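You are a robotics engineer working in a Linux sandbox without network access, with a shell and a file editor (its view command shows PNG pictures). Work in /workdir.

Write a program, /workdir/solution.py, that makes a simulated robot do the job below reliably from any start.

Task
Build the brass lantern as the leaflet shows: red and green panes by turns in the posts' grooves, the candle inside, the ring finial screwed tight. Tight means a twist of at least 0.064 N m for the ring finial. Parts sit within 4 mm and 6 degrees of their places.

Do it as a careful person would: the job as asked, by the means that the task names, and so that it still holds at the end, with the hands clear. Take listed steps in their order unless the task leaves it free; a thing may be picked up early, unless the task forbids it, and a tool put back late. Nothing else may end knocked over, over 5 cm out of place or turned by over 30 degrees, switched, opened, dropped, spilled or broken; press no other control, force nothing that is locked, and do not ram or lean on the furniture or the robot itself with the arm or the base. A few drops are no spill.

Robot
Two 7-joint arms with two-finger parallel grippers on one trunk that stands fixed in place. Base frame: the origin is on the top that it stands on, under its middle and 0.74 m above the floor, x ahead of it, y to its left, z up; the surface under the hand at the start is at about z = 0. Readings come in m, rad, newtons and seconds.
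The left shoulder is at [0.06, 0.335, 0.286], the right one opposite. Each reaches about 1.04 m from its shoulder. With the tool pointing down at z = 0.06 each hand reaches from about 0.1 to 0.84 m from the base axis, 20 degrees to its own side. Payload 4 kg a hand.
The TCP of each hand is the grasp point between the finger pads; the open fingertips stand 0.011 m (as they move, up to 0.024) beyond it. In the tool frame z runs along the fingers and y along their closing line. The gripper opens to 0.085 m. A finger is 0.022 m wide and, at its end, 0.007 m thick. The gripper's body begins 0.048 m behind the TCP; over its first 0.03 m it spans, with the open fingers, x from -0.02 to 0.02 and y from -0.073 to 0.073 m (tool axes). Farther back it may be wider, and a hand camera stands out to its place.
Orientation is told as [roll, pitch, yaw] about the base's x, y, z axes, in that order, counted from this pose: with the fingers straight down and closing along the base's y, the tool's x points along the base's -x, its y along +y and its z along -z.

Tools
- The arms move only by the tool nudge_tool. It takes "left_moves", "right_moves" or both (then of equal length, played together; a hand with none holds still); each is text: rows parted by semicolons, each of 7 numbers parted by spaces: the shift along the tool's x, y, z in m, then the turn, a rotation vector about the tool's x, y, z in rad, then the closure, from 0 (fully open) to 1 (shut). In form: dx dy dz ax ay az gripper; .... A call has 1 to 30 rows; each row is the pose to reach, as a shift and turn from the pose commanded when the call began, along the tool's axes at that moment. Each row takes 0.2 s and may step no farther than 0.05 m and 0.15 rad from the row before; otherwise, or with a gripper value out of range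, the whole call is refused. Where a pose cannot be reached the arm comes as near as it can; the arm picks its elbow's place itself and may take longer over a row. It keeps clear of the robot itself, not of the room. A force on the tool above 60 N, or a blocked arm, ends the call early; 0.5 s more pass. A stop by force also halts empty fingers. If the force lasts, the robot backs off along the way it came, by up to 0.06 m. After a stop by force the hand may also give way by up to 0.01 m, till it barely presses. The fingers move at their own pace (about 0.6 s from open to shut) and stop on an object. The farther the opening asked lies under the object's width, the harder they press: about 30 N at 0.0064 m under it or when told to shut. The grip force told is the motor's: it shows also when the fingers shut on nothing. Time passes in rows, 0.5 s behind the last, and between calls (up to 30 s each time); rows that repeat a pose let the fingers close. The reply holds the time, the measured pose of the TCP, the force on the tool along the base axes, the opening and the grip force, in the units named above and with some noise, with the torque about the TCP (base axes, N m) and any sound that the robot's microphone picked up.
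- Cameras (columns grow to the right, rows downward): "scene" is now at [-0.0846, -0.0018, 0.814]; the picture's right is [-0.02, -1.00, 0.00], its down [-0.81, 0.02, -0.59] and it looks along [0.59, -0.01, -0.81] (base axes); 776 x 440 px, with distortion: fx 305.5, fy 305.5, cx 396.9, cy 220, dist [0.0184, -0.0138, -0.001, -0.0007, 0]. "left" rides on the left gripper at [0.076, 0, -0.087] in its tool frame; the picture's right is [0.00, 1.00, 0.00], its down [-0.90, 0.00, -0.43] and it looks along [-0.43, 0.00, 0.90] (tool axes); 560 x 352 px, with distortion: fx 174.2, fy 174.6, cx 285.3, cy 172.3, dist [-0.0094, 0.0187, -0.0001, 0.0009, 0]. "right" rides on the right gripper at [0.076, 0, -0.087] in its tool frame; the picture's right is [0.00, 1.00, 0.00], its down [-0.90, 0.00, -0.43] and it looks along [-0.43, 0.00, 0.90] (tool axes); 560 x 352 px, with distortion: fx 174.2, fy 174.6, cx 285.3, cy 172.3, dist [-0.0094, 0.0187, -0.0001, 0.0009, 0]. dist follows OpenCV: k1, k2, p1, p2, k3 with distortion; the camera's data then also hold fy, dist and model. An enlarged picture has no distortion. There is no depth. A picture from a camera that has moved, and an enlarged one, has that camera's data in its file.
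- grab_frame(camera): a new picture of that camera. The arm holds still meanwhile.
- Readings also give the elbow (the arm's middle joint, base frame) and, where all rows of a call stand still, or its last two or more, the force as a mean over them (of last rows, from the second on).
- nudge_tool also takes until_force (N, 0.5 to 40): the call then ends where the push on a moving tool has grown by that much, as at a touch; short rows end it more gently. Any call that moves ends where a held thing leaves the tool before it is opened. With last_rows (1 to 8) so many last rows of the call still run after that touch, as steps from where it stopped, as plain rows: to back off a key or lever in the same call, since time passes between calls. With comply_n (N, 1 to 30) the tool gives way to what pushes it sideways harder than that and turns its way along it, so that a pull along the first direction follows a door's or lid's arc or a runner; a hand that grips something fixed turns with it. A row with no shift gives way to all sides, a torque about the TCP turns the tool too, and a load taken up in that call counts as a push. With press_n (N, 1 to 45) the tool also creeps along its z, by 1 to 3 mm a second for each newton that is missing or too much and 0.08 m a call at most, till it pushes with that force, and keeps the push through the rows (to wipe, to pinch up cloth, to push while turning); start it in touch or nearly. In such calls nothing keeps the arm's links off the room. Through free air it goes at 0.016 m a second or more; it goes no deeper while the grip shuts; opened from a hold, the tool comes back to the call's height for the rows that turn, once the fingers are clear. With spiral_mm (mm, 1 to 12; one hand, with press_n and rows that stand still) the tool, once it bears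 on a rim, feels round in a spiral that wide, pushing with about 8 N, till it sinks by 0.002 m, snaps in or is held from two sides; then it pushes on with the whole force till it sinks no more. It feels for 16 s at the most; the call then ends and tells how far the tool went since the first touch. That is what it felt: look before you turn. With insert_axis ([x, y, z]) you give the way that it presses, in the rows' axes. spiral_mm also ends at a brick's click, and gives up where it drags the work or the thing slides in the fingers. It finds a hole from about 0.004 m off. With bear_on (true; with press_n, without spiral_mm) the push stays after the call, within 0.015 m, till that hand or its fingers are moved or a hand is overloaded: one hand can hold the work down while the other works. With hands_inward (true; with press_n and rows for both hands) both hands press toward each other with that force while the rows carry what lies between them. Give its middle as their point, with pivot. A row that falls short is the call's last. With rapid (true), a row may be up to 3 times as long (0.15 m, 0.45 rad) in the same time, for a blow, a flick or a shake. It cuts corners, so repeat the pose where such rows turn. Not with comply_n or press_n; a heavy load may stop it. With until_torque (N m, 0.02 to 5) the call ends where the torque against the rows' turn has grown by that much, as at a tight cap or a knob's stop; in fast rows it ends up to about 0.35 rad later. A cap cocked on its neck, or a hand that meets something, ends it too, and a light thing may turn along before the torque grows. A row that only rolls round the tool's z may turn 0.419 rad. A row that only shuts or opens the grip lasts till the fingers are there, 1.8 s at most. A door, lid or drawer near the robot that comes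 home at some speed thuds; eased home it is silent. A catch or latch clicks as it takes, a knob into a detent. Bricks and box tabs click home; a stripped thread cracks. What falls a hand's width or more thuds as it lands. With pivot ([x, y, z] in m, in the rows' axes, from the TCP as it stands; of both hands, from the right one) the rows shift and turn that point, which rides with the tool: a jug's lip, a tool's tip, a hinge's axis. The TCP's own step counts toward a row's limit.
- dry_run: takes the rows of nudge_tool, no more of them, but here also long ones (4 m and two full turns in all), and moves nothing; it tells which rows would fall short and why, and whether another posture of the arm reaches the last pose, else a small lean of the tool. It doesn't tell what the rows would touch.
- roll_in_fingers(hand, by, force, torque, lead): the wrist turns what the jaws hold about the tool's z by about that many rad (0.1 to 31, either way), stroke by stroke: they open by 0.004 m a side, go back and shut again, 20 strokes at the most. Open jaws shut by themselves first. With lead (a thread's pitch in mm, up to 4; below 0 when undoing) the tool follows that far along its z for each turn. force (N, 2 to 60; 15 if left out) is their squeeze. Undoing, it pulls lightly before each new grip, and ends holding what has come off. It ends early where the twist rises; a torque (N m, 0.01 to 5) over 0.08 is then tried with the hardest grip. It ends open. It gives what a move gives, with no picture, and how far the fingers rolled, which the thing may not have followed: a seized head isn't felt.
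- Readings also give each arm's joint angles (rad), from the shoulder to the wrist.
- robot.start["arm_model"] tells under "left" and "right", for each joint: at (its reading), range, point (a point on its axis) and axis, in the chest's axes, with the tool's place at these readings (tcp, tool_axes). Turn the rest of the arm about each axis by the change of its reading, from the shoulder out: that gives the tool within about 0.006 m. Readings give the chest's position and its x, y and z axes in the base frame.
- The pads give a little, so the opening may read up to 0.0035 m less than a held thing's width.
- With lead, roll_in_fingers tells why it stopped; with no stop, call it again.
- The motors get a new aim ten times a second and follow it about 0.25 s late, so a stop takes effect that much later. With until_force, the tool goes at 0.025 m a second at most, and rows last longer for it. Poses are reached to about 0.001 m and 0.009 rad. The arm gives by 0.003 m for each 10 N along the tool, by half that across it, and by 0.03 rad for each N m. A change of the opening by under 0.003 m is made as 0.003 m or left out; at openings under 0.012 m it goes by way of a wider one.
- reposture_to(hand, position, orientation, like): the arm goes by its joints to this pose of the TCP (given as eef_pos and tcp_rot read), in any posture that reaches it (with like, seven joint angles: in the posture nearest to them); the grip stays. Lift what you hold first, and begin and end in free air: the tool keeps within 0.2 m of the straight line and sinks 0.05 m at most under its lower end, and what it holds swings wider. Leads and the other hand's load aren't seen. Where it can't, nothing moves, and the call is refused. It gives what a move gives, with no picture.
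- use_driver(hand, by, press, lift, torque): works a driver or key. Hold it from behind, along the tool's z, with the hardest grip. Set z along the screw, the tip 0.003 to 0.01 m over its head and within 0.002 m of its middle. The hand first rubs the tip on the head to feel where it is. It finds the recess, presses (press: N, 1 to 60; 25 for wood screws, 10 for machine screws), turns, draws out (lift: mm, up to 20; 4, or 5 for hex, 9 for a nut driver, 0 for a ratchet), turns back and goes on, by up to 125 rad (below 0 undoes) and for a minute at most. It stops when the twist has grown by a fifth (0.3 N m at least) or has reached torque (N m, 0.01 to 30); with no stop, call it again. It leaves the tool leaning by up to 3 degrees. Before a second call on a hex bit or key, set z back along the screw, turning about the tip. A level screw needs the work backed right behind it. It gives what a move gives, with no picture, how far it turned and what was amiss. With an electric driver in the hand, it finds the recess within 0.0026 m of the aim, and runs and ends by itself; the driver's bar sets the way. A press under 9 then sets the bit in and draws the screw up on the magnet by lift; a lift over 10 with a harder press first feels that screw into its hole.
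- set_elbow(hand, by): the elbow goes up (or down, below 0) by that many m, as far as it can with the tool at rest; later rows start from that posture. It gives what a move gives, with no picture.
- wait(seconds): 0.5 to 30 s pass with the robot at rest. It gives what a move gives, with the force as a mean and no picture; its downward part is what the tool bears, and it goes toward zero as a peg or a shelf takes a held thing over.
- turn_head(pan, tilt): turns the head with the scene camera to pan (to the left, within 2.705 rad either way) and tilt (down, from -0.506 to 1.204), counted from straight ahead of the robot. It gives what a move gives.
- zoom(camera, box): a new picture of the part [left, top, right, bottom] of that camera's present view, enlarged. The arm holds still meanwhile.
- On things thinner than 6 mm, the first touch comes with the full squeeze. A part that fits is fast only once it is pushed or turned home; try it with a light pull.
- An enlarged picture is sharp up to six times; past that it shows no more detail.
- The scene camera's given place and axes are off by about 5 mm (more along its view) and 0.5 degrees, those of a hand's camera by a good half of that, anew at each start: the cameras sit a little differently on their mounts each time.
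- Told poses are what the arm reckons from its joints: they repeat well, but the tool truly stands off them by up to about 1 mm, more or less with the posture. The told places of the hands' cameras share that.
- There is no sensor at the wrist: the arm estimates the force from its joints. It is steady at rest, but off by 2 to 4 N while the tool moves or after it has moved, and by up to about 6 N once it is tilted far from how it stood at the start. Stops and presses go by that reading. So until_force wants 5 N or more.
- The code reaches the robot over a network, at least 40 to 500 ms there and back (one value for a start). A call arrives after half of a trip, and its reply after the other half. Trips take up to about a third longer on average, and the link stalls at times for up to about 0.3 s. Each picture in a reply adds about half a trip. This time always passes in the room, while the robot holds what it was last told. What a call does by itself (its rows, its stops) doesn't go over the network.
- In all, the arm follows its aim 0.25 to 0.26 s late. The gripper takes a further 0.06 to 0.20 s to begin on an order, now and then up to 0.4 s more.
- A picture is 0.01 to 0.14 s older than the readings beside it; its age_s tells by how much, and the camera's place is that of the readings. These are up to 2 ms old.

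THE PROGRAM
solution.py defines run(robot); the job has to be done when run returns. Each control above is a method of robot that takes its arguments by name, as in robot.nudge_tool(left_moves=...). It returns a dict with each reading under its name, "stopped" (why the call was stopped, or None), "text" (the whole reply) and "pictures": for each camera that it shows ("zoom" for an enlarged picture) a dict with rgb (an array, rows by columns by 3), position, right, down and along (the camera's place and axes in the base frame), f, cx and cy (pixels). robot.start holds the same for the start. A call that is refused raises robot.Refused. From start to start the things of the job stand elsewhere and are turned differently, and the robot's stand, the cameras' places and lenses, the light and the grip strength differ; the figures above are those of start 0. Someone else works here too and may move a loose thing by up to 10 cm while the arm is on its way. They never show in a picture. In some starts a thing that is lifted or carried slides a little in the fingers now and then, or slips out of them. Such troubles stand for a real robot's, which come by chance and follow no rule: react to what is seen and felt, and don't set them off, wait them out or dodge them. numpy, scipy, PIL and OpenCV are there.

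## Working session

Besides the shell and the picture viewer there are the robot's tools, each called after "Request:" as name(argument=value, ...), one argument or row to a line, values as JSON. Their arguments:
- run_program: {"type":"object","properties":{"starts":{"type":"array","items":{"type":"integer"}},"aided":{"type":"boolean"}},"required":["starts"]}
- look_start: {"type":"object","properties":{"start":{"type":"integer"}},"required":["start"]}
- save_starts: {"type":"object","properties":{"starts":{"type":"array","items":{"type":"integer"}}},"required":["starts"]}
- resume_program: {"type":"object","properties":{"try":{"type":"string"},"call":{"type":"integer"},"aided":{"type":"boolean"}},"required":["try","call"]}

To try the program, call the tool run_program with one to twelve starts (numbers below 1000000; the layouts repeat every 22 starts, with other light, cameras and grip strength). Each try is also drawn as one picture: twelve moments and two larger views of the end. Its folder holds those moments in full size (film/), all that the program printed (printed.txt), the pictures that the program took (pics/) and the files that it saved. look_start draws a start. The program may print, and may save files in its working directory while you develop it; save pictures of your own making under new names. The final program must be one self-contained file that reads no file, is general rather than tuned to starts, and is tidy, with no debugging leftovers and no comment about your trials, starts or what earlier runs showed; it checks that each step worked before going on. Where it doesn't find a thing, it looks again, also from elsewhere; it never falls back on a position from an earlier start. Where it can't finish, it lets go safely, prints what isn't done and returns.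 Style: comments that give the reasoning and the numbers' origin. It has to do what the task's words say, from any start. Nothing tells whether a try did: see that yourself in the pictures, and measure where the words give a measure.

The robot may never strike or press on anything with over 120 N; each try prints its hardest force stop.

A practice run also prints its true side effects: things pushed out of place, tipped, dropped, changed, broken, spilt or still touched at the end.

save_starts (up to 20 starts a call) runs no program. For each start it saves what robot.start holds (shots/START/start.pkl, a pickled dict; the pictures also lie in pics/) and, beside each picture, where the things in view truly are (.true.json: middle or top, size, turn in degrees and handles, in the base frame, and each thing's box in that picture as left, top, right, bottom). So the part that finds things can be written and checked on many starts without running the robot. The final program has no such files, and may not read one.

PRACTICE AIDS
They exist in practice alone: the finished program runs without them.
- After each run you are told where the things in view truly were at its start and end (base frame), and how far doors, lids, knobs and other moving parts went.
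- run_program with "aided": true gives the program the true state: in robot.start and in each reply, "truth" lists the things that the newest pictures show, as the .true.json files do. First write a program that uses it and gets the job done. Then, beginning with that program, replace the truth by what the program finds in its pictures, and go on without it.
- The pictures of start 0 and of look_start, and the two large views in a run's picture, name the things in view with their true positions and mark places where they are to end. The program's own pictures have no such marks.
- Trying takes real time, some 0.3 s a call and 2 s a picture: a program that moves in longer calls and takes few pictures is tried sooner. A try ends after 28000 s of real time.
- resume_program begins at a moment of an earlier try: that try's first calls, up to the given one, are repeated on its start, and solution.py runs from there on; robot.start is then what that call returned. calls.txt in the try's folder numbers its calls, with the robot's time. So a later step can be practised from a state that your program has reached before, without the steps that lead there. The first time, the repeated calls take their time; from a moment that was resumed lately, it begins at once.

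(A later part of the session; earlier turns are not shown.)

```bash
cd /workdir; cat dev/src/d_hand.py
```

```text
# ------------------------------------------------------------------------------------- hands

DOWN = np.diag([-1.0, 1.0, -1.0, 1.0])  # the tool's axes at roll, pitch and yaw 0
OPEN = 0.085
PITCH = 0.001  # of the finial's thread


def tool(place, yaw, lean=(0, 0, 0)):
    """The tool pointing down, turned by `yaw`, then leant over by a level rotation vector."""
    return pose(place, lean) @ turn(yaw) @ DOWN


def split(T):
    lean = swing(UP, -T[:3, 2])
    return T[:3, 3], yaw_of(pose(rotation=-lean) @ T @ DOWN), lean


class Load:
    """What a hand holds: the part, its pose in the tool's frame, and where it can be put back."""

    def __init__(self, part, held, width, source):
        self.part, self.held, self.width, self.source = part, held, width, source


class Hand:
    """One arm with its gripper and its camera."""

    def __init__(self, robot, name):
        self.robot, self.name = robot, name
        self.side = 1 if name == "left" else -1
        self.shoulder = np.array([0.06, 0.335 * self.side, 0.286])
        self.fix = np.eye(4)     # from the camera's told pose to its true one
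        self.mount = np.eye(4)   # the camera's told pose on the tool
        self.offset = np.eye(4)  # from the tool's readings to the frame in which the camera's place is told
        self.pairs = []          # (the tool's reading, the camera's told pose) at each picture
        self.opening = OPEN
        self.load = None
        self.skyline = 0.13      # the top of the tallest thing on its ways: at first the posts
        self.read(robot.start)
        self.lens = View(robot.grab_frame(camera=name)["pictures"][name])
        self.relate(self.lens)

    def read(self, reply):
        rotation = Rotation.from_euler("xyz", reply[self.name + "_tcp_rot"]).as_rotvec()
        self.reading = pose(reply[self.name + "_eef_pos"], rotation) @ DOWN
        self.T = self.offset @ self.reading
        self.width = reply[self.name + "_grip_width"]
        self.joints = reply[self.name + "_joint angles"]
        return reply

    def relate(self, view):
        """Notes where the tool stands at a picture.

        The camera's told place differs from the tool's reading by its mount, which turns with the
        tool, and by a level offset of about 1.5 mm, which does not. Least squares over all pictures
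        tell the two apart; a weak pull to zero keeps the offset there until the tool has turned.
        """
        self.pairs.append((self.reading, view.told))
        factors = [np.hstack([told[:3, :3], np.eye(3, 2)]) for _, told in self.pairs] + [0.1 * np.eye(2, 5, 3)]
        gaps = [(told - reading)[:3, 3] for reading, told in self.pairs] + [np.zeros(2)]
        x = np.linalg.lstsq(np.vstack(factors), np.concatenate(gaps), rcond=None)[0]
        rotation = rotation_of(np.mean([inv(reading) @ told for reading, told in self.pairs], 0))
        self.mount, self.offset = pose(rotation=rotation) @ pose(x[:3]), pose((*x[3:], 0))
        view.tool = self.T = view.told @ inv(self.mount)

    def easiest_yaw(self, T):
        """The last joint is in the middle of its range where the camera faces nearly away from the shoulder."""
        return np.arctan2(*(T[:3, 3] - self.shoulder)[1::-1]) + 2.87 * self.side

    def winding(self, T):
        """How far the last joint is turned at that pose (it can go 3.05 rad either way), and the yaw unwrapped."""
        yaw, middle = split(T)[1], self.easiest_yaw(T)
        return wrap(yaw - middle), middle + wrap(yaw - middle)

    def rows(self, steps):
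        rows = [(*D[:3, 3], *rotation_of(D), 1 - self.opening / OPEN) for D in steps]
        return {self.name + "_moves": ";".join(" ".join(f"{value:.5f}" for value in row) for row in rows)}

    def send(self, steps, **options):
        reply = self.read(self.robot.nudge_tool(**self.rows(steps), **options))
        if self.load and self.width < self.load.width / 2:
            load, self.load = self.load, None
            raise Mishap(f"the {load.part.name} slipped out of the {self.name} hand")
        if any("out of reach" in key for key in reply):
            raise Trouble(f"the {self.name} hand cannot reach its aim")
        return reply

    def path(self, poses, pace, rest=0):
        """Rows along straight lines through the poses, turning the way that the wrist can go."""
        rows, last = [], self.T
        for T in poses:
            a, b = (np.r_[split(P)[0], self.winding(P)[1], split(P)[2]] for P in (last, T))
            d = b - a
            n = int(max(norm(d[:3]) / pace, (abs(d[3]) + norm(d[4:])) / 0.14) + 0.999)
            rows += [tool(x[:3], x[3], x[4:]) for x in np.linspace(a, b, n + 1)[1:]] + [T] * rest
            last = T
        return rows

    def go(self, *poses, pace=0.045):
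        rows, start = self.path(poses, pace) or [self.T], self.T
        for k in range(0, len(rows), 30):
            stopped = self.send([inv(start) @ T for T in rows[k:k + 30]])["stopped"]
            if stopped:
                raise Mishap(f"the {self.name} hand was stopped: {stopped}")
            start = rows[k:k + 30][-1]

    def stretch(self, T):
        """From the shoulder to the wrist, which lies 0.31 m behind the TCP; the arm spans 0.735 m."""
        return apply(T, (0, 0, -0.31)) - self.shoulder

    def strain(self, T):
        """How awkward a pose is; it grows steeply near the end of the wrist's or the arm's range."""
        winding, stretch = abs(self.winding(T)[0]), abs(norm(self.stretch(T)) - 0.53)
        return 0.05 * winding + 5 * max(winding - 2.55, 0) + stretch + 40 * max(stretch - 0.18, 0)

    def drawn_in(self, T):
        """The pose moved level toward the shoulder as far as need be to leave 2.5 cm of reach."""
        arm = self.stretch(T)
        excess = norm(arm[:2]) - np.sqrt(0.71 ** 2 - arm[2] ** 2)
        return pose(-max(excess, 0) * unit(arm * (1, 1, 0))) @ T

    def climb(self, T, height):
        """The way up from a pose: clear of its place, then upright, then inward if the arm is too short."""
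        place, yaw, lean = split(T)
        way = []
        if norm(lean) > 0.15:
            way = [lift(0.04) @ T]
            T = tool(place + 0.1 * UP, yaw)
            way.append(T)
        top = lift(max(height - T[2, 3], 0)) @ T
        arm = self.stretch(T)
        room = np.sqrt(max(0.725 ** 2 - norm(arm[:2]) ** 2, 0)) - arm[2]
        return way + [lift(np.clip(room, 0, top[2, 3] - T[2, 3])) @ T, self.drawn_in(top)]

    def arch(self, start, end):
        """Up, across with the fingertips or their load 3 cm above everything, and down."""
        hang = apply(self.load.held, self.load.part.shape.corners)[:, 2].max() if self.load else 0
        height = max(self.skyline + max(hang, 0.04) + 0.03, end[2, 3])
        return self.climb(start, height) + self.climb(end, height)[::-1] + [end]

    def travel(self, T, opening=None):
        self.opening = self.opening if opening is None else opening
        self.go(*self.arch(self.T, T))

    def reaches(self, *poses):
        """Whether the arm could travel to the poses one after the other."""
        way = [T for a, b in zip((self.T,) + poses, poses) for T in self.arch(a, b)]
        rows = self.path(way, 0.045)
        keep = set(np.linspace(0, len(rows) - 1, 30 - len(poses)).astype(int))
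        keep |= {int(np.argmin([norm(row - T) for row in rows])) for T in poses}
        reply = self.robot.dry_run(**self.rows([inv(self.T) @ rows[k] for k in sorted(keep)]))
        return "every row is in reach" in reply["text"]

    def feel(self, *poses, force=7, pace=0.003):
        """Moves slowly through the poses; tells whether it touched something on the way.

        The force reading is off by up to 4 N in motion, hence the 7 N. The arm lags, so it rests
        for a row at each pose.
        """
        length = sum(norm((b - a)[:3, 3]) for a, b in zip((self.T,) + poses, poses))
        rows = self.path(poses, max(pace, length / (30 - 3 * len(poses))), rest=1)
        return bool(self.send([inv(self.T) @ T for T in rows], until_force=force)["stopped"])

    def feel_round(self):
        """Presses lightly on a rim and circles until the load sinks in."""
        self.send([np.eye(4)] * 3, press_n=8, spiral_mm=3)

    def roll(self, turns):
        """Screws what is between the fingers, and ends open and unwound; tells whether the twist rose."""
        self.load = None
        reply = self.read(self.robot.roll_in_fingers(hand=self.name, by=2 * PI * turns, force=15, torque=0.1,
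                                                     lead=np.sign(turns) * PITCH / MM))
        self.opening = max(self.width, 0.042)
        self.send([turn(angle) for angle in np.linspace(0, self.joints[6], 10)])
        return bool(reply["stopped"])

    def grip(self, opening):
        self.opening, self.load = opening, None
        self.send([np.eye(4)])

    def look(self, points, margin=0.01):
        """An enlarged picture that takes in the points; its .tool is where the tool then stands."""
        lens = self.lens
        seen = apply(inv(self.T @ self.mount @ self.fix), np.atleast_2d(points))
        pixels, border = lens.pixels(seen), lens.f * margin / max(seen[:, 2].min(), 0.05)
        low, high = pixels.min(0) - border, pixels.max(0) + border
        half = lens.size * np.clip(((high - low) / lens.size).max(), 1 / 6, 0.98) / 2
        middle = np.clip((low + high) / 2, half, lens.size - half)
        box = [round(value) for value in (*(middle - half), *(middle + half))]
        view = View(self.robot.zoom(camera=self.name, box=box)["pictures"]["zoom"], self.fix)
        self.relate(view)
        view.blockers = [(draw_fingers(round(self.width / MM)), view.tool)]
        return view
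```

```bash
cd /workdir; sed -n 1,440p dev/src/e_job.py
```

```text
# ------------------------------------------------------------------------------------- parts

def spun(poses, period, step):
    return [turn(angle) @ T for T in poses for angle in np.arange(0, period - 1e-6, step)]


def turned(T, pivot, rotations):
    """The pose turned about a point by each of the rotation vectors."""
    return [pose(pivot, rotation) @ pose(-pivot) @ T for rotation in rotations]


def lying(radius, middle):
    """On its side, with its top toward +x and its own x upward."""
    return pose((0, 0, radius), (0, PI / 2, 0)) @ lift(-middle) @ turn(PI)


def lies(T):
    return tilt_of(T) > 1


def from_above(height, count, x=0.0, first=0.0):
    return [tool((x, 0, height), first + k * 2 * PI / count) for k in range(count)]


class Part:
    """A kind of part: how to spot it and how to take it.

    `rests` pairs the shapes to search for with the poses in which it comes, `falls` with those in
    which it may lie after a fall. The fingers, open by `opening`, take it from above at one of
    the `grasps`, where it is `width` wide. It enters its seat by `depth`. One that lies on its
    side is taken at its `waist`, so far from its foot, where it is `girth` wide.
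    """

    def __init__(self, shape, rests, falls=(), grasps=(), width=0, opening=OPEN, depth=0, waist=0, girth=0):
        self.shape, self.name, self.rests, self.falls = shape, shape.name, list(rests), list(falls)
        self.grasps, self.width, self.opening, self.depth = grasps, width, opening, depth
        self.waist, self.girth = waist, girth or width
        self.racked = shape.top[2] > 0.09  # posts and panes cannot stand by themselves

    def face_up(self, T):
        """A lying part's pose, rolled to have its x upward like `lying`; a pane goes by its faces."""
        rolls = (-PI / 2, PI / 2) if self.shape.colour in PANES else np.arange(360) * PI / 180
        return max((T @ turn(roll) for roll in rolls), key=lambda U: U[2, 0])

    def side_grasp(self, angle):
        """For the part as `lying` has it: the tool at that angle to its axis, the camera toward its top.

        The fingertips' lowest corner stays 1.5 mm above what a round part lies on.
        """
        beyond = (self.width / 2 - 0.0015 - 0.011 * abs(np.cos(angle))) / np.sin(angle)
        return tool((0, 0, self.waist), 0, (0, angle, 0)) @ lift(beyond - finger_reach(self.girth))


# Loose parts lie on the table or on a tray 8 mm high, or lean on a tray's edge; so the search is 4 mm up.
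HALFWAY = lift(0.004)
BASE_PART = Part(BASE, [(BASE, spun([lift(0)], SIXTH, PI / 45))])
CUP_PART = Part(CUP, [(CUP, [HALFWAY] + spun([pose((0, 0, 0.006), (0.35, 0, 0))], 2 * PI, PI / 4))],
                [(CUP, spun([HALFWAY @ lying(0.015, 0.014)], 2 * PI, PI / 9))],
                from_above(0.036, 24), width=0.030, opening=0.052, depth=0.008, waist=0.017)
CANDLE_PART = Part(CANDLE, [(draw_top("candle", "wax", ring(10.5, 61.5), 0), [HALFWAY]),
                            (CANDLE, spun([HALFWAY @ lying(0.0105, 0.03)], PI, PI / 18))], [],
                   from_above(0.064, 24), width=0.021, opening=0.042, depth=0.0223, waist=0.04)
# A post lies on its inner side, on a groove or on a flank.
POST_FALLS = [HALFWAY @ lying(height, 0.06) @ turn(roll)
              for height, roll in ((0.0096, 0), (0.0112, 1.05), (0.0112, -1.05), (0.0063, 2.47), (0.0063, -2.47))]
POST_PART = Part(POST, [(POST, spun([lift(0.009)], 2 * PI, PI / 9))], [(POST, spun(POST_FALLS, 2 * PI, PI / 24))],
                 from_above(0.117, 2, -0.0016, PI / 2), width=0.0156, opening=0.034, depth=0.013,
                 waist=0.045, girth=0.02)
PANE_PARTS = [Part(shape, [(draw_pane(colour, False), spun([lift(0.008)], PI, PI / 24))],
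                   [(draw_pane(colour, False), spun([HALFWAY @ lying(0.0015, 0.05) @ turn(PI / 2)], PI, PI / 30))],
                   from_above(0.105, 2), width=0.0032, opening=0.020, depth=0.104, waist=0.035, girth=0.05)
              for colour, shape in PANES.items()]
CROWN_PART = Part(CROWN, [(CROWN, spun([HALFWAY], SIXTH, PI / 45))], [],
                  from_above(0.029, 6), width=0.080, depth=0.010)
ROOF_PART = Part(ROOF, [(ROOF, spun([HALFWAY], SIXTH, PI / 30))], [],
                 from_above(0.083, 6), width=0.0225, opening=0.042, depth=0.0133)
FINIAL_PART = Part(FINIAL, [(draw_finial(True), spun([HALFWAY], PI, PI / 8) + spun(
    [HALFWAY @ lying(0.0139, 0.02) @ turn(roll) for roll in (0, -1, 1)], 2 * PI, PI / 9))], [],
                   from_above(0.035, 24), width=0.0278, opening=0.050, depth=0.012, waist=0.02)

GOOD = 0.38  # a fit on the right thing scores 0.45 to 0.9, one on chance edges about 0.3
CLEAR = 0.54  # in a survey, folds of cloth and the leaflet's drawings score up to about this
HOVER = 0.015  # a held part waits so far over its seat, in case it has slid down in the fingers
TWIST = 0.15  # N m: the 0.064 asked for, and room for the 0.05 by which the wrist's reading strays
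SLANT = np.radians(65)  # a lying part is stood up with the tool 25 degrees off upright, then 25 off level

# How far a thing may be from where it is thought to be: three shifts, then three turns.
FIXED = (1e-5,) * 6
ON_TABLE = (0.005, 0.005, 0.0002, 0.002, 0.002, 0.03)
IN_RACK = (0.01, 0.01, 0.0005, 0.01, 0.01, 0.2)
LOOSE = (0.01, 0.01, 0.005, 0.2, 0.2, 0.2)
IN_SEAT = (0.002, 0.002, 0.001, 0.02, 0.02, 0.05)
HELD_FAST = (0.0005, 0.0008, 0.0005, 0.005, 0.005, 0.01)
HELD_SLID = (0.004, 0.001, 0.004, 0.01, 0.04, 0.02)
HELD_TOUCHED = (0.005, 0.001, 0.0005, 0.005, 0.008, 0.01)


class Piece:
    """A place in the lantern: the part for it, its seat on the base, and the pieces that form the seat."""

    def __init__(self, part, seat, bearers=()):
        self.part, self.shape, self.seat, self.bearers = part, part.shape, seat, bearers
        self.T = seat  # where it was last seen, on the base
        self.done = False


def leaflet():
    """The pieces in the leaflet's order. The sockets lie 62 mm from the base's middle."""
    cup = Piece(CUP_PART, lift(0.012))
    candle = Piece(CANDLE_PART, lift(0.018), [cup])
    posts = [Piece(POST_PART, turn(k * SIXTH) @ pose((0.062, 0, 0.013))) for k in range(6)]
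    between = pose((0.062 * np.cos(PI / 6), 0, 0.026)) @ turn(PI / 2)
    panes = [Piece(PANE_PARTS[k % 2], turn((k + 0.5) * SIXTH) @ between, [posts[k], posts[(k + 1) % 6]])
             for k in range(6)]
    crown = Piece(CROWN_PART, lift(0.120), posts)
    roof = Piece(ROOF_PART, lift(0.134), [crown])
    return [cup, candle, *posts, *panes, crown, roof, Piece(FINIAL_PART, lift(0.208), [roof])]


# --------------------------------------------------------------------------------------- job

class Job:
    def __init__(self, robot):
        self.robot = robot
        self.hands = self.left, self.right = Hand(robot, "left"), Hand(robot, "right")
        self.busy = self.left
        self.pieces = leaflet()
        self.base = {}      # by hand, since the two arms' reckonings differ by 2 to 3 mm
        self.loose = {piece.part: [] for piece in self.pieces}  # by part: (score, pose) as last seen
        self.lost_at = {}   # by part: the y near which to look for it first
        self.rejected = []  # (part, place) of finds that a closer look did not bear out
        self.holders = []   # where the posts stood
        self.home = {}      # by part: an empty place in its rack
        self.shaken = False  # whether what is built has to be looked over
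        self.dropped = None  # the piece that was last let go of without being seen in its seat
        self.tight = self.straight = False

    # ---- the hands

    def use(self, hand):
        """One hand works at a time; the other waits at its side of the table."""
        if hand is not self.busy:
            self.park(self.busy)
        self.busy = hand
        return hand

    @staticmethod
    def park(hand):
        hand.travel(tool((0.45, 0.45 * hand.side, 0.33), PI), OPEN)

    def lantern(self, hand, without=None):
        """What is built so far as (shape, pose) in that hand's reckoning, the base first."""
        base = self.base[hand]
        return [(BASE, base)] + [(piece.shape, base @ piece.T) for piece in self.pieces
                                 if piece.done and piece is not without]

    def things(self, hand):
        return self.lantern(hand) + [(part.shape, T) for part, finds in self.loose.items() for _, T in finds]

    def obstacles(self, hand):
        things = self.things(hand) + [(HOLDER, T) for T in self.holders]
        return np.vstack([apply(T, np.vstack([shape.points[::3], shape.corners])) for shape, T in things])

    @staticmethod
    def cost(hand, T, opening, obstacles):
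        """The strain of a pose, and 0.1 more for each mm that it comes nearer than 12 mm to other things."""
        own = apply(inv(T), obstacles)
        room = min(WRIST.clearance(own) - 0.008, draw_fingers(round(opening / MM)).clearance(own))
        return hand.strain(T) + 100 * max(0.012 - room, 0)

    # ---- finding

    def survey(self, x, y):
        """Two pictures of the table round that place from 13 cm apart; gives them and the places in them."""
        hand = self.busy
        corners = [(x + dx, y + dy, 0.02) for dx in (-0.215, 0.2) for dy in (-0.22, 0.22)]
        views = []
        for dx, dy in sorted(((0.02, -0.06), (-0.03, 0.06)), key=lambda d: abs(y + d[1] - hand.T[1, 3])):
            hand.travel(hand.drawn_in(tool((x + dx, y + dy, 0.33), PI)))
            views.append(hand.look(corners, 0))
        return views, grid((0.2, 0.24), 0.003) + (x, y, 0)

    def spot(self, views, shifts, part, rests, count):
        """The likeliest poses of a part in a survey's pictures as (score, pose), `count` of them at most.

        A place where a closer look found nothing counts less, and after a second time not at all.
        """
        def near(T, place):
            return norm(apply(T, part.shape.middle) - place) < 0.027

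        finds = []
        for shape, poses in rests:
            for score, T in search(views, shape, poses, shifts, 0.003, 12 * count, coloured=True):
                doubts = sum(other is part and near(T, place) for other, place in self.rejected)
                if score > 0.42 and doubts < 2:
                    finds.append((score - 0.1 * doubts, T))
        kept = []
        for score, T in sorted(finds, key=lambda f: -f[0]):
            if not any(near(T, apply(U, part.shape.middle)) for _, U in kept):
                kept.append((score, T))
        note("survey", part.name, [(round(float(s), 2), show(T)) for s, T in kept[:count + 1]])
        return kept[:count]

    def find_parts(self, x, y, parts, fallen=False):
        """Surveys round that place and notes where the parts are; what is known is left out of the search."""
        hand = self.use(self.left if y > 0 else self.right)
        views, shifts = self.survey(x, y)
        for part in parts:
            self.loose[part] = []
            for view, (shape, T) in product(views, self.things(hand)):
                view.ignore(shape, T)
            count = sum(piece.part is part and not piece.done for piece in self.pieces)
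            self.loose[part] = self.spot(views, shifts, part, part.rests + part.falls * fallen, count)
            self.lost_at[part] = y
            for _, T in self.loose[part]: mark(views, part.shape, T)

    def look_for(self, part):
        """Looks where the part was lost, then to either side of that, then nearer to the robot."""
        y = np.clip(self.lost_at[part], -0.35, 0.35)
        side = np.sign(y)
        for x, y in ((0.55, y), (0.55, y - 0.2 * side), (0.55, y + 0.15 * side), (0.38, 0.38 * side),
                     (0.55, y - 0.5 * side), (0.38, -0.38 * side)):
            self.find_parts(x, y, [part], fallen=True)
            if self.loose[part]:
                return
        raise Trouble(f"no {part.name} is to be seen")

    def find_base(self):
        """The base's rough pose, turned as it was before if it has been seen before."""
        for y in (0.0, 0.15 * self.busy.side, -0.1 * self.busy.side):
            views, shifts = self.survey(0.55, y)
            for _, T in self.spot(views, shifts, BASE_PART, BASE_PART.rests, 1):
                return alike(BASE, T, next(iter(self.base.values()), T))
        raise Trouble("the base is not to be seen")

    @staticmethod
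    def see_base(hand, rough):
        """A close picture of the base, which may be 15 mm and 2 degrees off; gives it and the base's pose."""
        view = hand.look(apply(rough, BASE.corners))
        score, T = locate([view], BASE, rough, turned(rough, rough[:3, 3], np.outer(np.arange(-2, 3), 0.02 * UP)),
                          grid(0.015, 0.0015), (0.01, 0.01, 0.01, 0.01, 0.01, 0.05))
        note("cal", round(score, 2), show(T))
        if score < GOOD:
            raise Trouble("the base is not where it was seen")
        return view, T

    def follow_base(self):
        """Finds the base anew after it has been moved."""
        hand, rough = self.busy, self.find_base()
        hand.travel(hand.drawn_in(tool(rough[:3, 3] + (-0.04, 0, 0.2), PI)))
        view, T = self.see_base(hand, rough)
        _, T = refine([view], BASE, rough, (0.02, 0.02) + ON_TABLE[2:], start=T)
        moved = T @ inv(self.base[hand])
        self.base = {hand: moved @ base for hand, base in self.base.items()}

    def calibrate(self, hand, rough):
        """Finds how the hand's camera truly sits, and the base, from pictures all round the base."""
        views, seen = [], []
        for shift, yaw in (((0, 0.1 * hand.side, 0.2), PI), ((0, -0.1 * hand.side, 0.2), PI), ((0, 0, 0.09), 1.4 * PI),
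                           ((0, 0, 0.09), PI), ((0, 0, 0.09), 0.6 * PI), ((0.03, 0, 0.15), 0.12 * PI)):
            (hand.go if views else hand.travel)(hand.drawn_in(tool(rough[:3, 3] + shift, yaw * hand.side)))
            view, T = self.see_base(hand, rough)
            views.append(view)
            seen.append(inv(view.T) @ T)
        # The unknowns are the base's pose and the camera's, which the brief puts within 3 mm and 0.3 degrees.
        sigma = np.array([0.01, 0.01, 0.00002, 0.002, 0.002, 0.05] + [0.005] * 3 + [0.008] * 3)
        marks = hexagon(0.055, 0.02)

        def model(x, view):
            return inv(view.told @ pose(x[6:9], x[9:])) @ rough @ pose(x[:3], x[3:6])

        def misses(z):
            return np.concatenate([2 * (view.pixels(apply(model(z * sigma, view), marks))
                                        - view.pixels(apply(T, marks))).ravel() for view, T in zip(views, seen)] + [z])

        x = least_squares(misses, np.zeros(12), loss="soft_l1").x * sigma
        x, score = fit(views, BASE, model, sigma, (0.4, 0.3, 0.3), x)
        note("calibrated", hand.name, round(score, 2), (x * 1000).round(1), show(rough @ pose(x[:3], x[3:6])))
        if score < GOOD:
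            raise Trouble("the pictures of the base do not agree")
        hand.fix, self.base[hand] = pose(x[6:9], x[9:]), rough @ pose(x[:3], x[3:6])

    @staticmethod
    def settle(views, part, T, reach=0.006):
        """The best fit near a pose, as (score, pose); a lying part is also tried end for end."""
        shape, middle = part.shape, apply(T, part.shape.middle)
        turns = np.outer(np.linspace(-0.2, 0.2, 9), UP)
        if lies(T):
            poses = turned(T, middle, np.vstack([turns, turns + PI * UP]))
        elif part is POST_PART:  # from afar it does not show which way a post faces
            poses = turned(T, middle, np.outer(np.arange(-PI, PI, 0.1), UP))
        else:
            poses = turned(T, middle, turns if shape.period else grid(0.2, 0.2))
        sigma = IN_RACK if part.racked and not lies(T) and len(views) == 1 else LOOSE
        if len(views) > 1:
            poses = [lift(h) @ U for U in poses for h in (-0.004, 0, 0.004)]
        finds = search(views, shape, poses, grid(reach, 0.0015), 0.0015)
        return max((refine(views, shape, U, sigma) for _, U in finds), key=lambda f: f[0])

    def believe(self, view, part, T):
        """Makes sure that the picture shows the part's edges and its colour at that pose."""
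        score, _ = refine([view], part.shape, T, FIXED, (0.4,))
        outline = view.pixels(view.edges(part.shape, inv(view.T) @ T)[1])
        note("believe", part.name, round(score, 2), "tint", view.tinted(part.shape.colour, outline).mean().round(2), show(T), T[:3, 2].round(2))
        mark([view], part.shape, T)
        if score < GOOD or view.tinted(part.shape.colour, outline).mean() < 0.3:
            self.rejected.append((part, apply(T, part.shape.middle)))
            raise Trouble(f"the {part.name} is not where it was seen")

    def recognise(self, hand, part, T, yaw):
        """A closer picture from beside a loose part tells how it lies; gives its pose and the view."""
        place = apply(T, part.shape.middle) * (1, 1, 0)
        high = tool(place + 0.19 * UP, yaw)
        sides = [high @ pose(shift) for shift in ((-0.08, 0, 0), (-0.03, 0.09, 0), (-0.03, -0.09, 0))]
        hand.travel(min(sides, key=lambda U: max(norm(hand.stretch(U)), 0.67)), part.opening)
        view = hand.look(apply(T, part.shape.corners), 0.03)
        finds = [find for shape, poses in part.falls + part.rests * (not part.racked) for flat in (False, True)
                 for find in search([view], shape, [U for U in poses if lies(U) == flat],
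                                    grid(0.024, 0.003) + place, 0.003, 2, coloured=True)]
        _, T = max((self.settle([view], part, U) for _, U in finds), key=lambda f: f[0], default=(0, T))
        self.believe(view, part, T)
        return T, view

    def measure(self, hand, part, T, yaw, views):
        """Goes close over the part and adds a last picture to the views; gives the part's pose."""
        shape = part.shape
        top = apply(T, shape.middle) + (0.02 + 0.05 * part.racked) * UP if lies(T) else apply(T, shape.top)
        over = tool(top + 0.045 * UP, yaw)
        if views:
            hand.go(lift(max(hand.T[2, 3] - over[2, 3], 0)) @ over, over)
        else:
            hand.travel(over, part.opening)
        view = hand.look(apply(T, shape.corners), 0.015)
        _, T = self.settle(views + [view], part, T, 0.006 if views else 0.012)
        # The last picture must bear it out alone, since the part may just have been moved.
        self.believe(view, part, T)
        return T

    def study(self, hand, part, T):
        """Two close pictures of a part that may lie on its side, from a side with room; gives its pose."""
        obstacles, place = self.obstacles(hand), apply(T, part.shape.middle) + 0.06 * UP
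        yaw = min(np.arange(12) * PI / 6, key=lambda yaw: self.cost(hand, tool(place, yaw), part.opening, obstacles))
        T, view = self.recognise(hand, part, T, yaw)
        return self.measure(hand, part, T, yaw, [view])

    # ---- taking

    @staticmethod
    def shut(hand, part, T, width, play=0.002):
        """Grips the part at T and checks the grip by its width, which the soft pads make up to 3.5 mm less."""
        opening = hand.opening
        hand.grip(0)
        note("gripped", hand.width, show(hand.T))
        if not max(width - 0.0015 - play, 0.0015) < hand.width < width + play:
            hand.grip(opening)
            raise Trouble(f"the fingers missed the {part.name}")
        hand.load = Load(part, inv(hand.T) @ T, hand.width, T)

    def take(self, hand, part, T, grasp):
        """Goes down over the part by feel and grips it; the fingers centre it as the grasp has it."""
        aim = T @ grasp
        hand.go(aim @ lift(-0.03))
        if hand.feel(aim, pace=0.005) and norm((aim - hand.T)[:3, 3]) > 0.004:
            raise Trouble(f"the fingers met something on their way to the {part.name}")
        self.shut(hand, part, T, part.width)
        hand.load.held = inv(grasp)

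    def stand_up(self, hand, part, T):
        """Moves a short round part that lies on its side to a free place on the tray; gives its new pose.

        The tool takes it leaning and sets it on its foot leaning the other way. Where the arm
        cannot lean like that, it first lays the part down again, turned to a better side.
        """
        obstacles, T = self.obstacles(hand), part.face_up(T)
        middle = np.mean([holder[:3, 3] for holder in self.holders], 0)
        # The tray's top reaches 0.16 m behind the posts' middle and 0.18 m to its right.
        spots = [middle * (1, 1, 0) + (x, y, 0.008) for x in (0.02, 0.08, 0.11) for y in (-0.14, -0.1, -0.05, 0)]
        spots = [spot for spot in spots if norm((obstacles - spot)[:, :2], axis=1).min() > 0.035]

        def cost(pose_of_part, grasp):
            return self.cost(hand, pose_of_part @ grasp, part.opening, obstacles)

        slanted, square = part.side_grasp(SLANT), part.side_grasp(PI / 2)
        stands = [pose(spot) @ turn(heading) for spot in spots for heading in np.arange(16) * PI / 8]
        plans = sorted(((cost(T, slanted) + cost(U, slanted), slanted, U) for U in stands), key=lambda p: p[0])[:3]
        lays = sorted(((cost(U, slanted), U) for U in (S @ lying(part.width / 2, part.waist) for S in stands)),
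                      key=lambda p: p[0])[:8]
        # Laying it down first counts 2, as much as a bump: it is the way out, not the rule.
        plans += sorted(((2 + later + cost(T, grasp) + cost(U, grasp), grasp, U)
                         for later, U in lays for grasp in (square, square @ turn(PI))), key=lambda p: p[0])[:3]
        for price, grasp, goal in sorted(plans, key=lambda p: p[0]):
            note("plan", round(price, 2), grasp is slanted, show(goal))
            if hand.reaches(T @ grasp, goal @ grasp):
                break
        else:
            raise Trouble(f"the {part.name} lies out of reach")
        hand.go(lift(0.1) @ hand.T, lift(0.13) @ T @ grasp @ lift(-0.03))
        self.take(hand, part, T, grasp)
        return self.set_down(hand, goal, 0.012)

    @staticmethod
    def set_down(hand, T, height):
        """Lowers the load from that height onto a place by feel and lets go; gives the load's pose."""
        part, held = hand.load.part, hand.load.held
        goal = T @ inv(held)
        hand.travel(lift(height) @ goal)
        hand.feel(lift(0.7 * height) @ goal, lift(-0.012) @ goal, pace=0.002)
        if part.racked and hand.T[2, 3] > goal[2, 3] + 0.008:  # it stands on the rim of its holder
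            hand.feel_round()
            hand.feel(lift(goal[2, 3] - 0.012 - hand.T[2, 3]) @ hand.T)
        T = hand.T @ held
        note("set down", show(T))
        hand.grip(max(part.opening, hand.width + 0.012) if part.racked else part.opening)
        hand.go(hand.T @ lift(-0.04))
        return T

    def raise_up(self, hand, part, T):
        """Stands a short part up if it lies, and makes sure of that; gives its pose."""
        for _ in range(4):
            T = self.study(hand, part, T)
            if not lies(T):
                return T
            T = self.stand_up(hand, part, T)
        raise Trouble(f"the {part.name} does not stand up")

    def hand_over(self, giver, piece, T):
        """One hand takes a fallen post or pane across its waist and holds it upright for the other."""
        part, taker = piece.part, self.left if giver is self.right else self.right
        fallen = self.study(giver, part, T)
        T = part.face_up(fallen)
        # The camera faces the foot: it will hang underneath, out of the other hand's way.
        grasp = tool((0, 0, part.waist), 0, (0, PI / 2, 0)) @ turn(PI) @ lift(0.003 - finger_reach(part.girth))
        # There the giver's camera passes 2 cm over the posts, and its tool points at the taker.
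        for heading in (0.5, 0.62, 0.38):
            upright = pose((0.47, -0.08 * giver.side, 0.215)) @ turn(heading * PI * giver.side)
            if giver.reaches(T @ grasp, upright @ grasp):
                break
        else:
            raise Trouble(f"the {part.name} lies out of reach")
```

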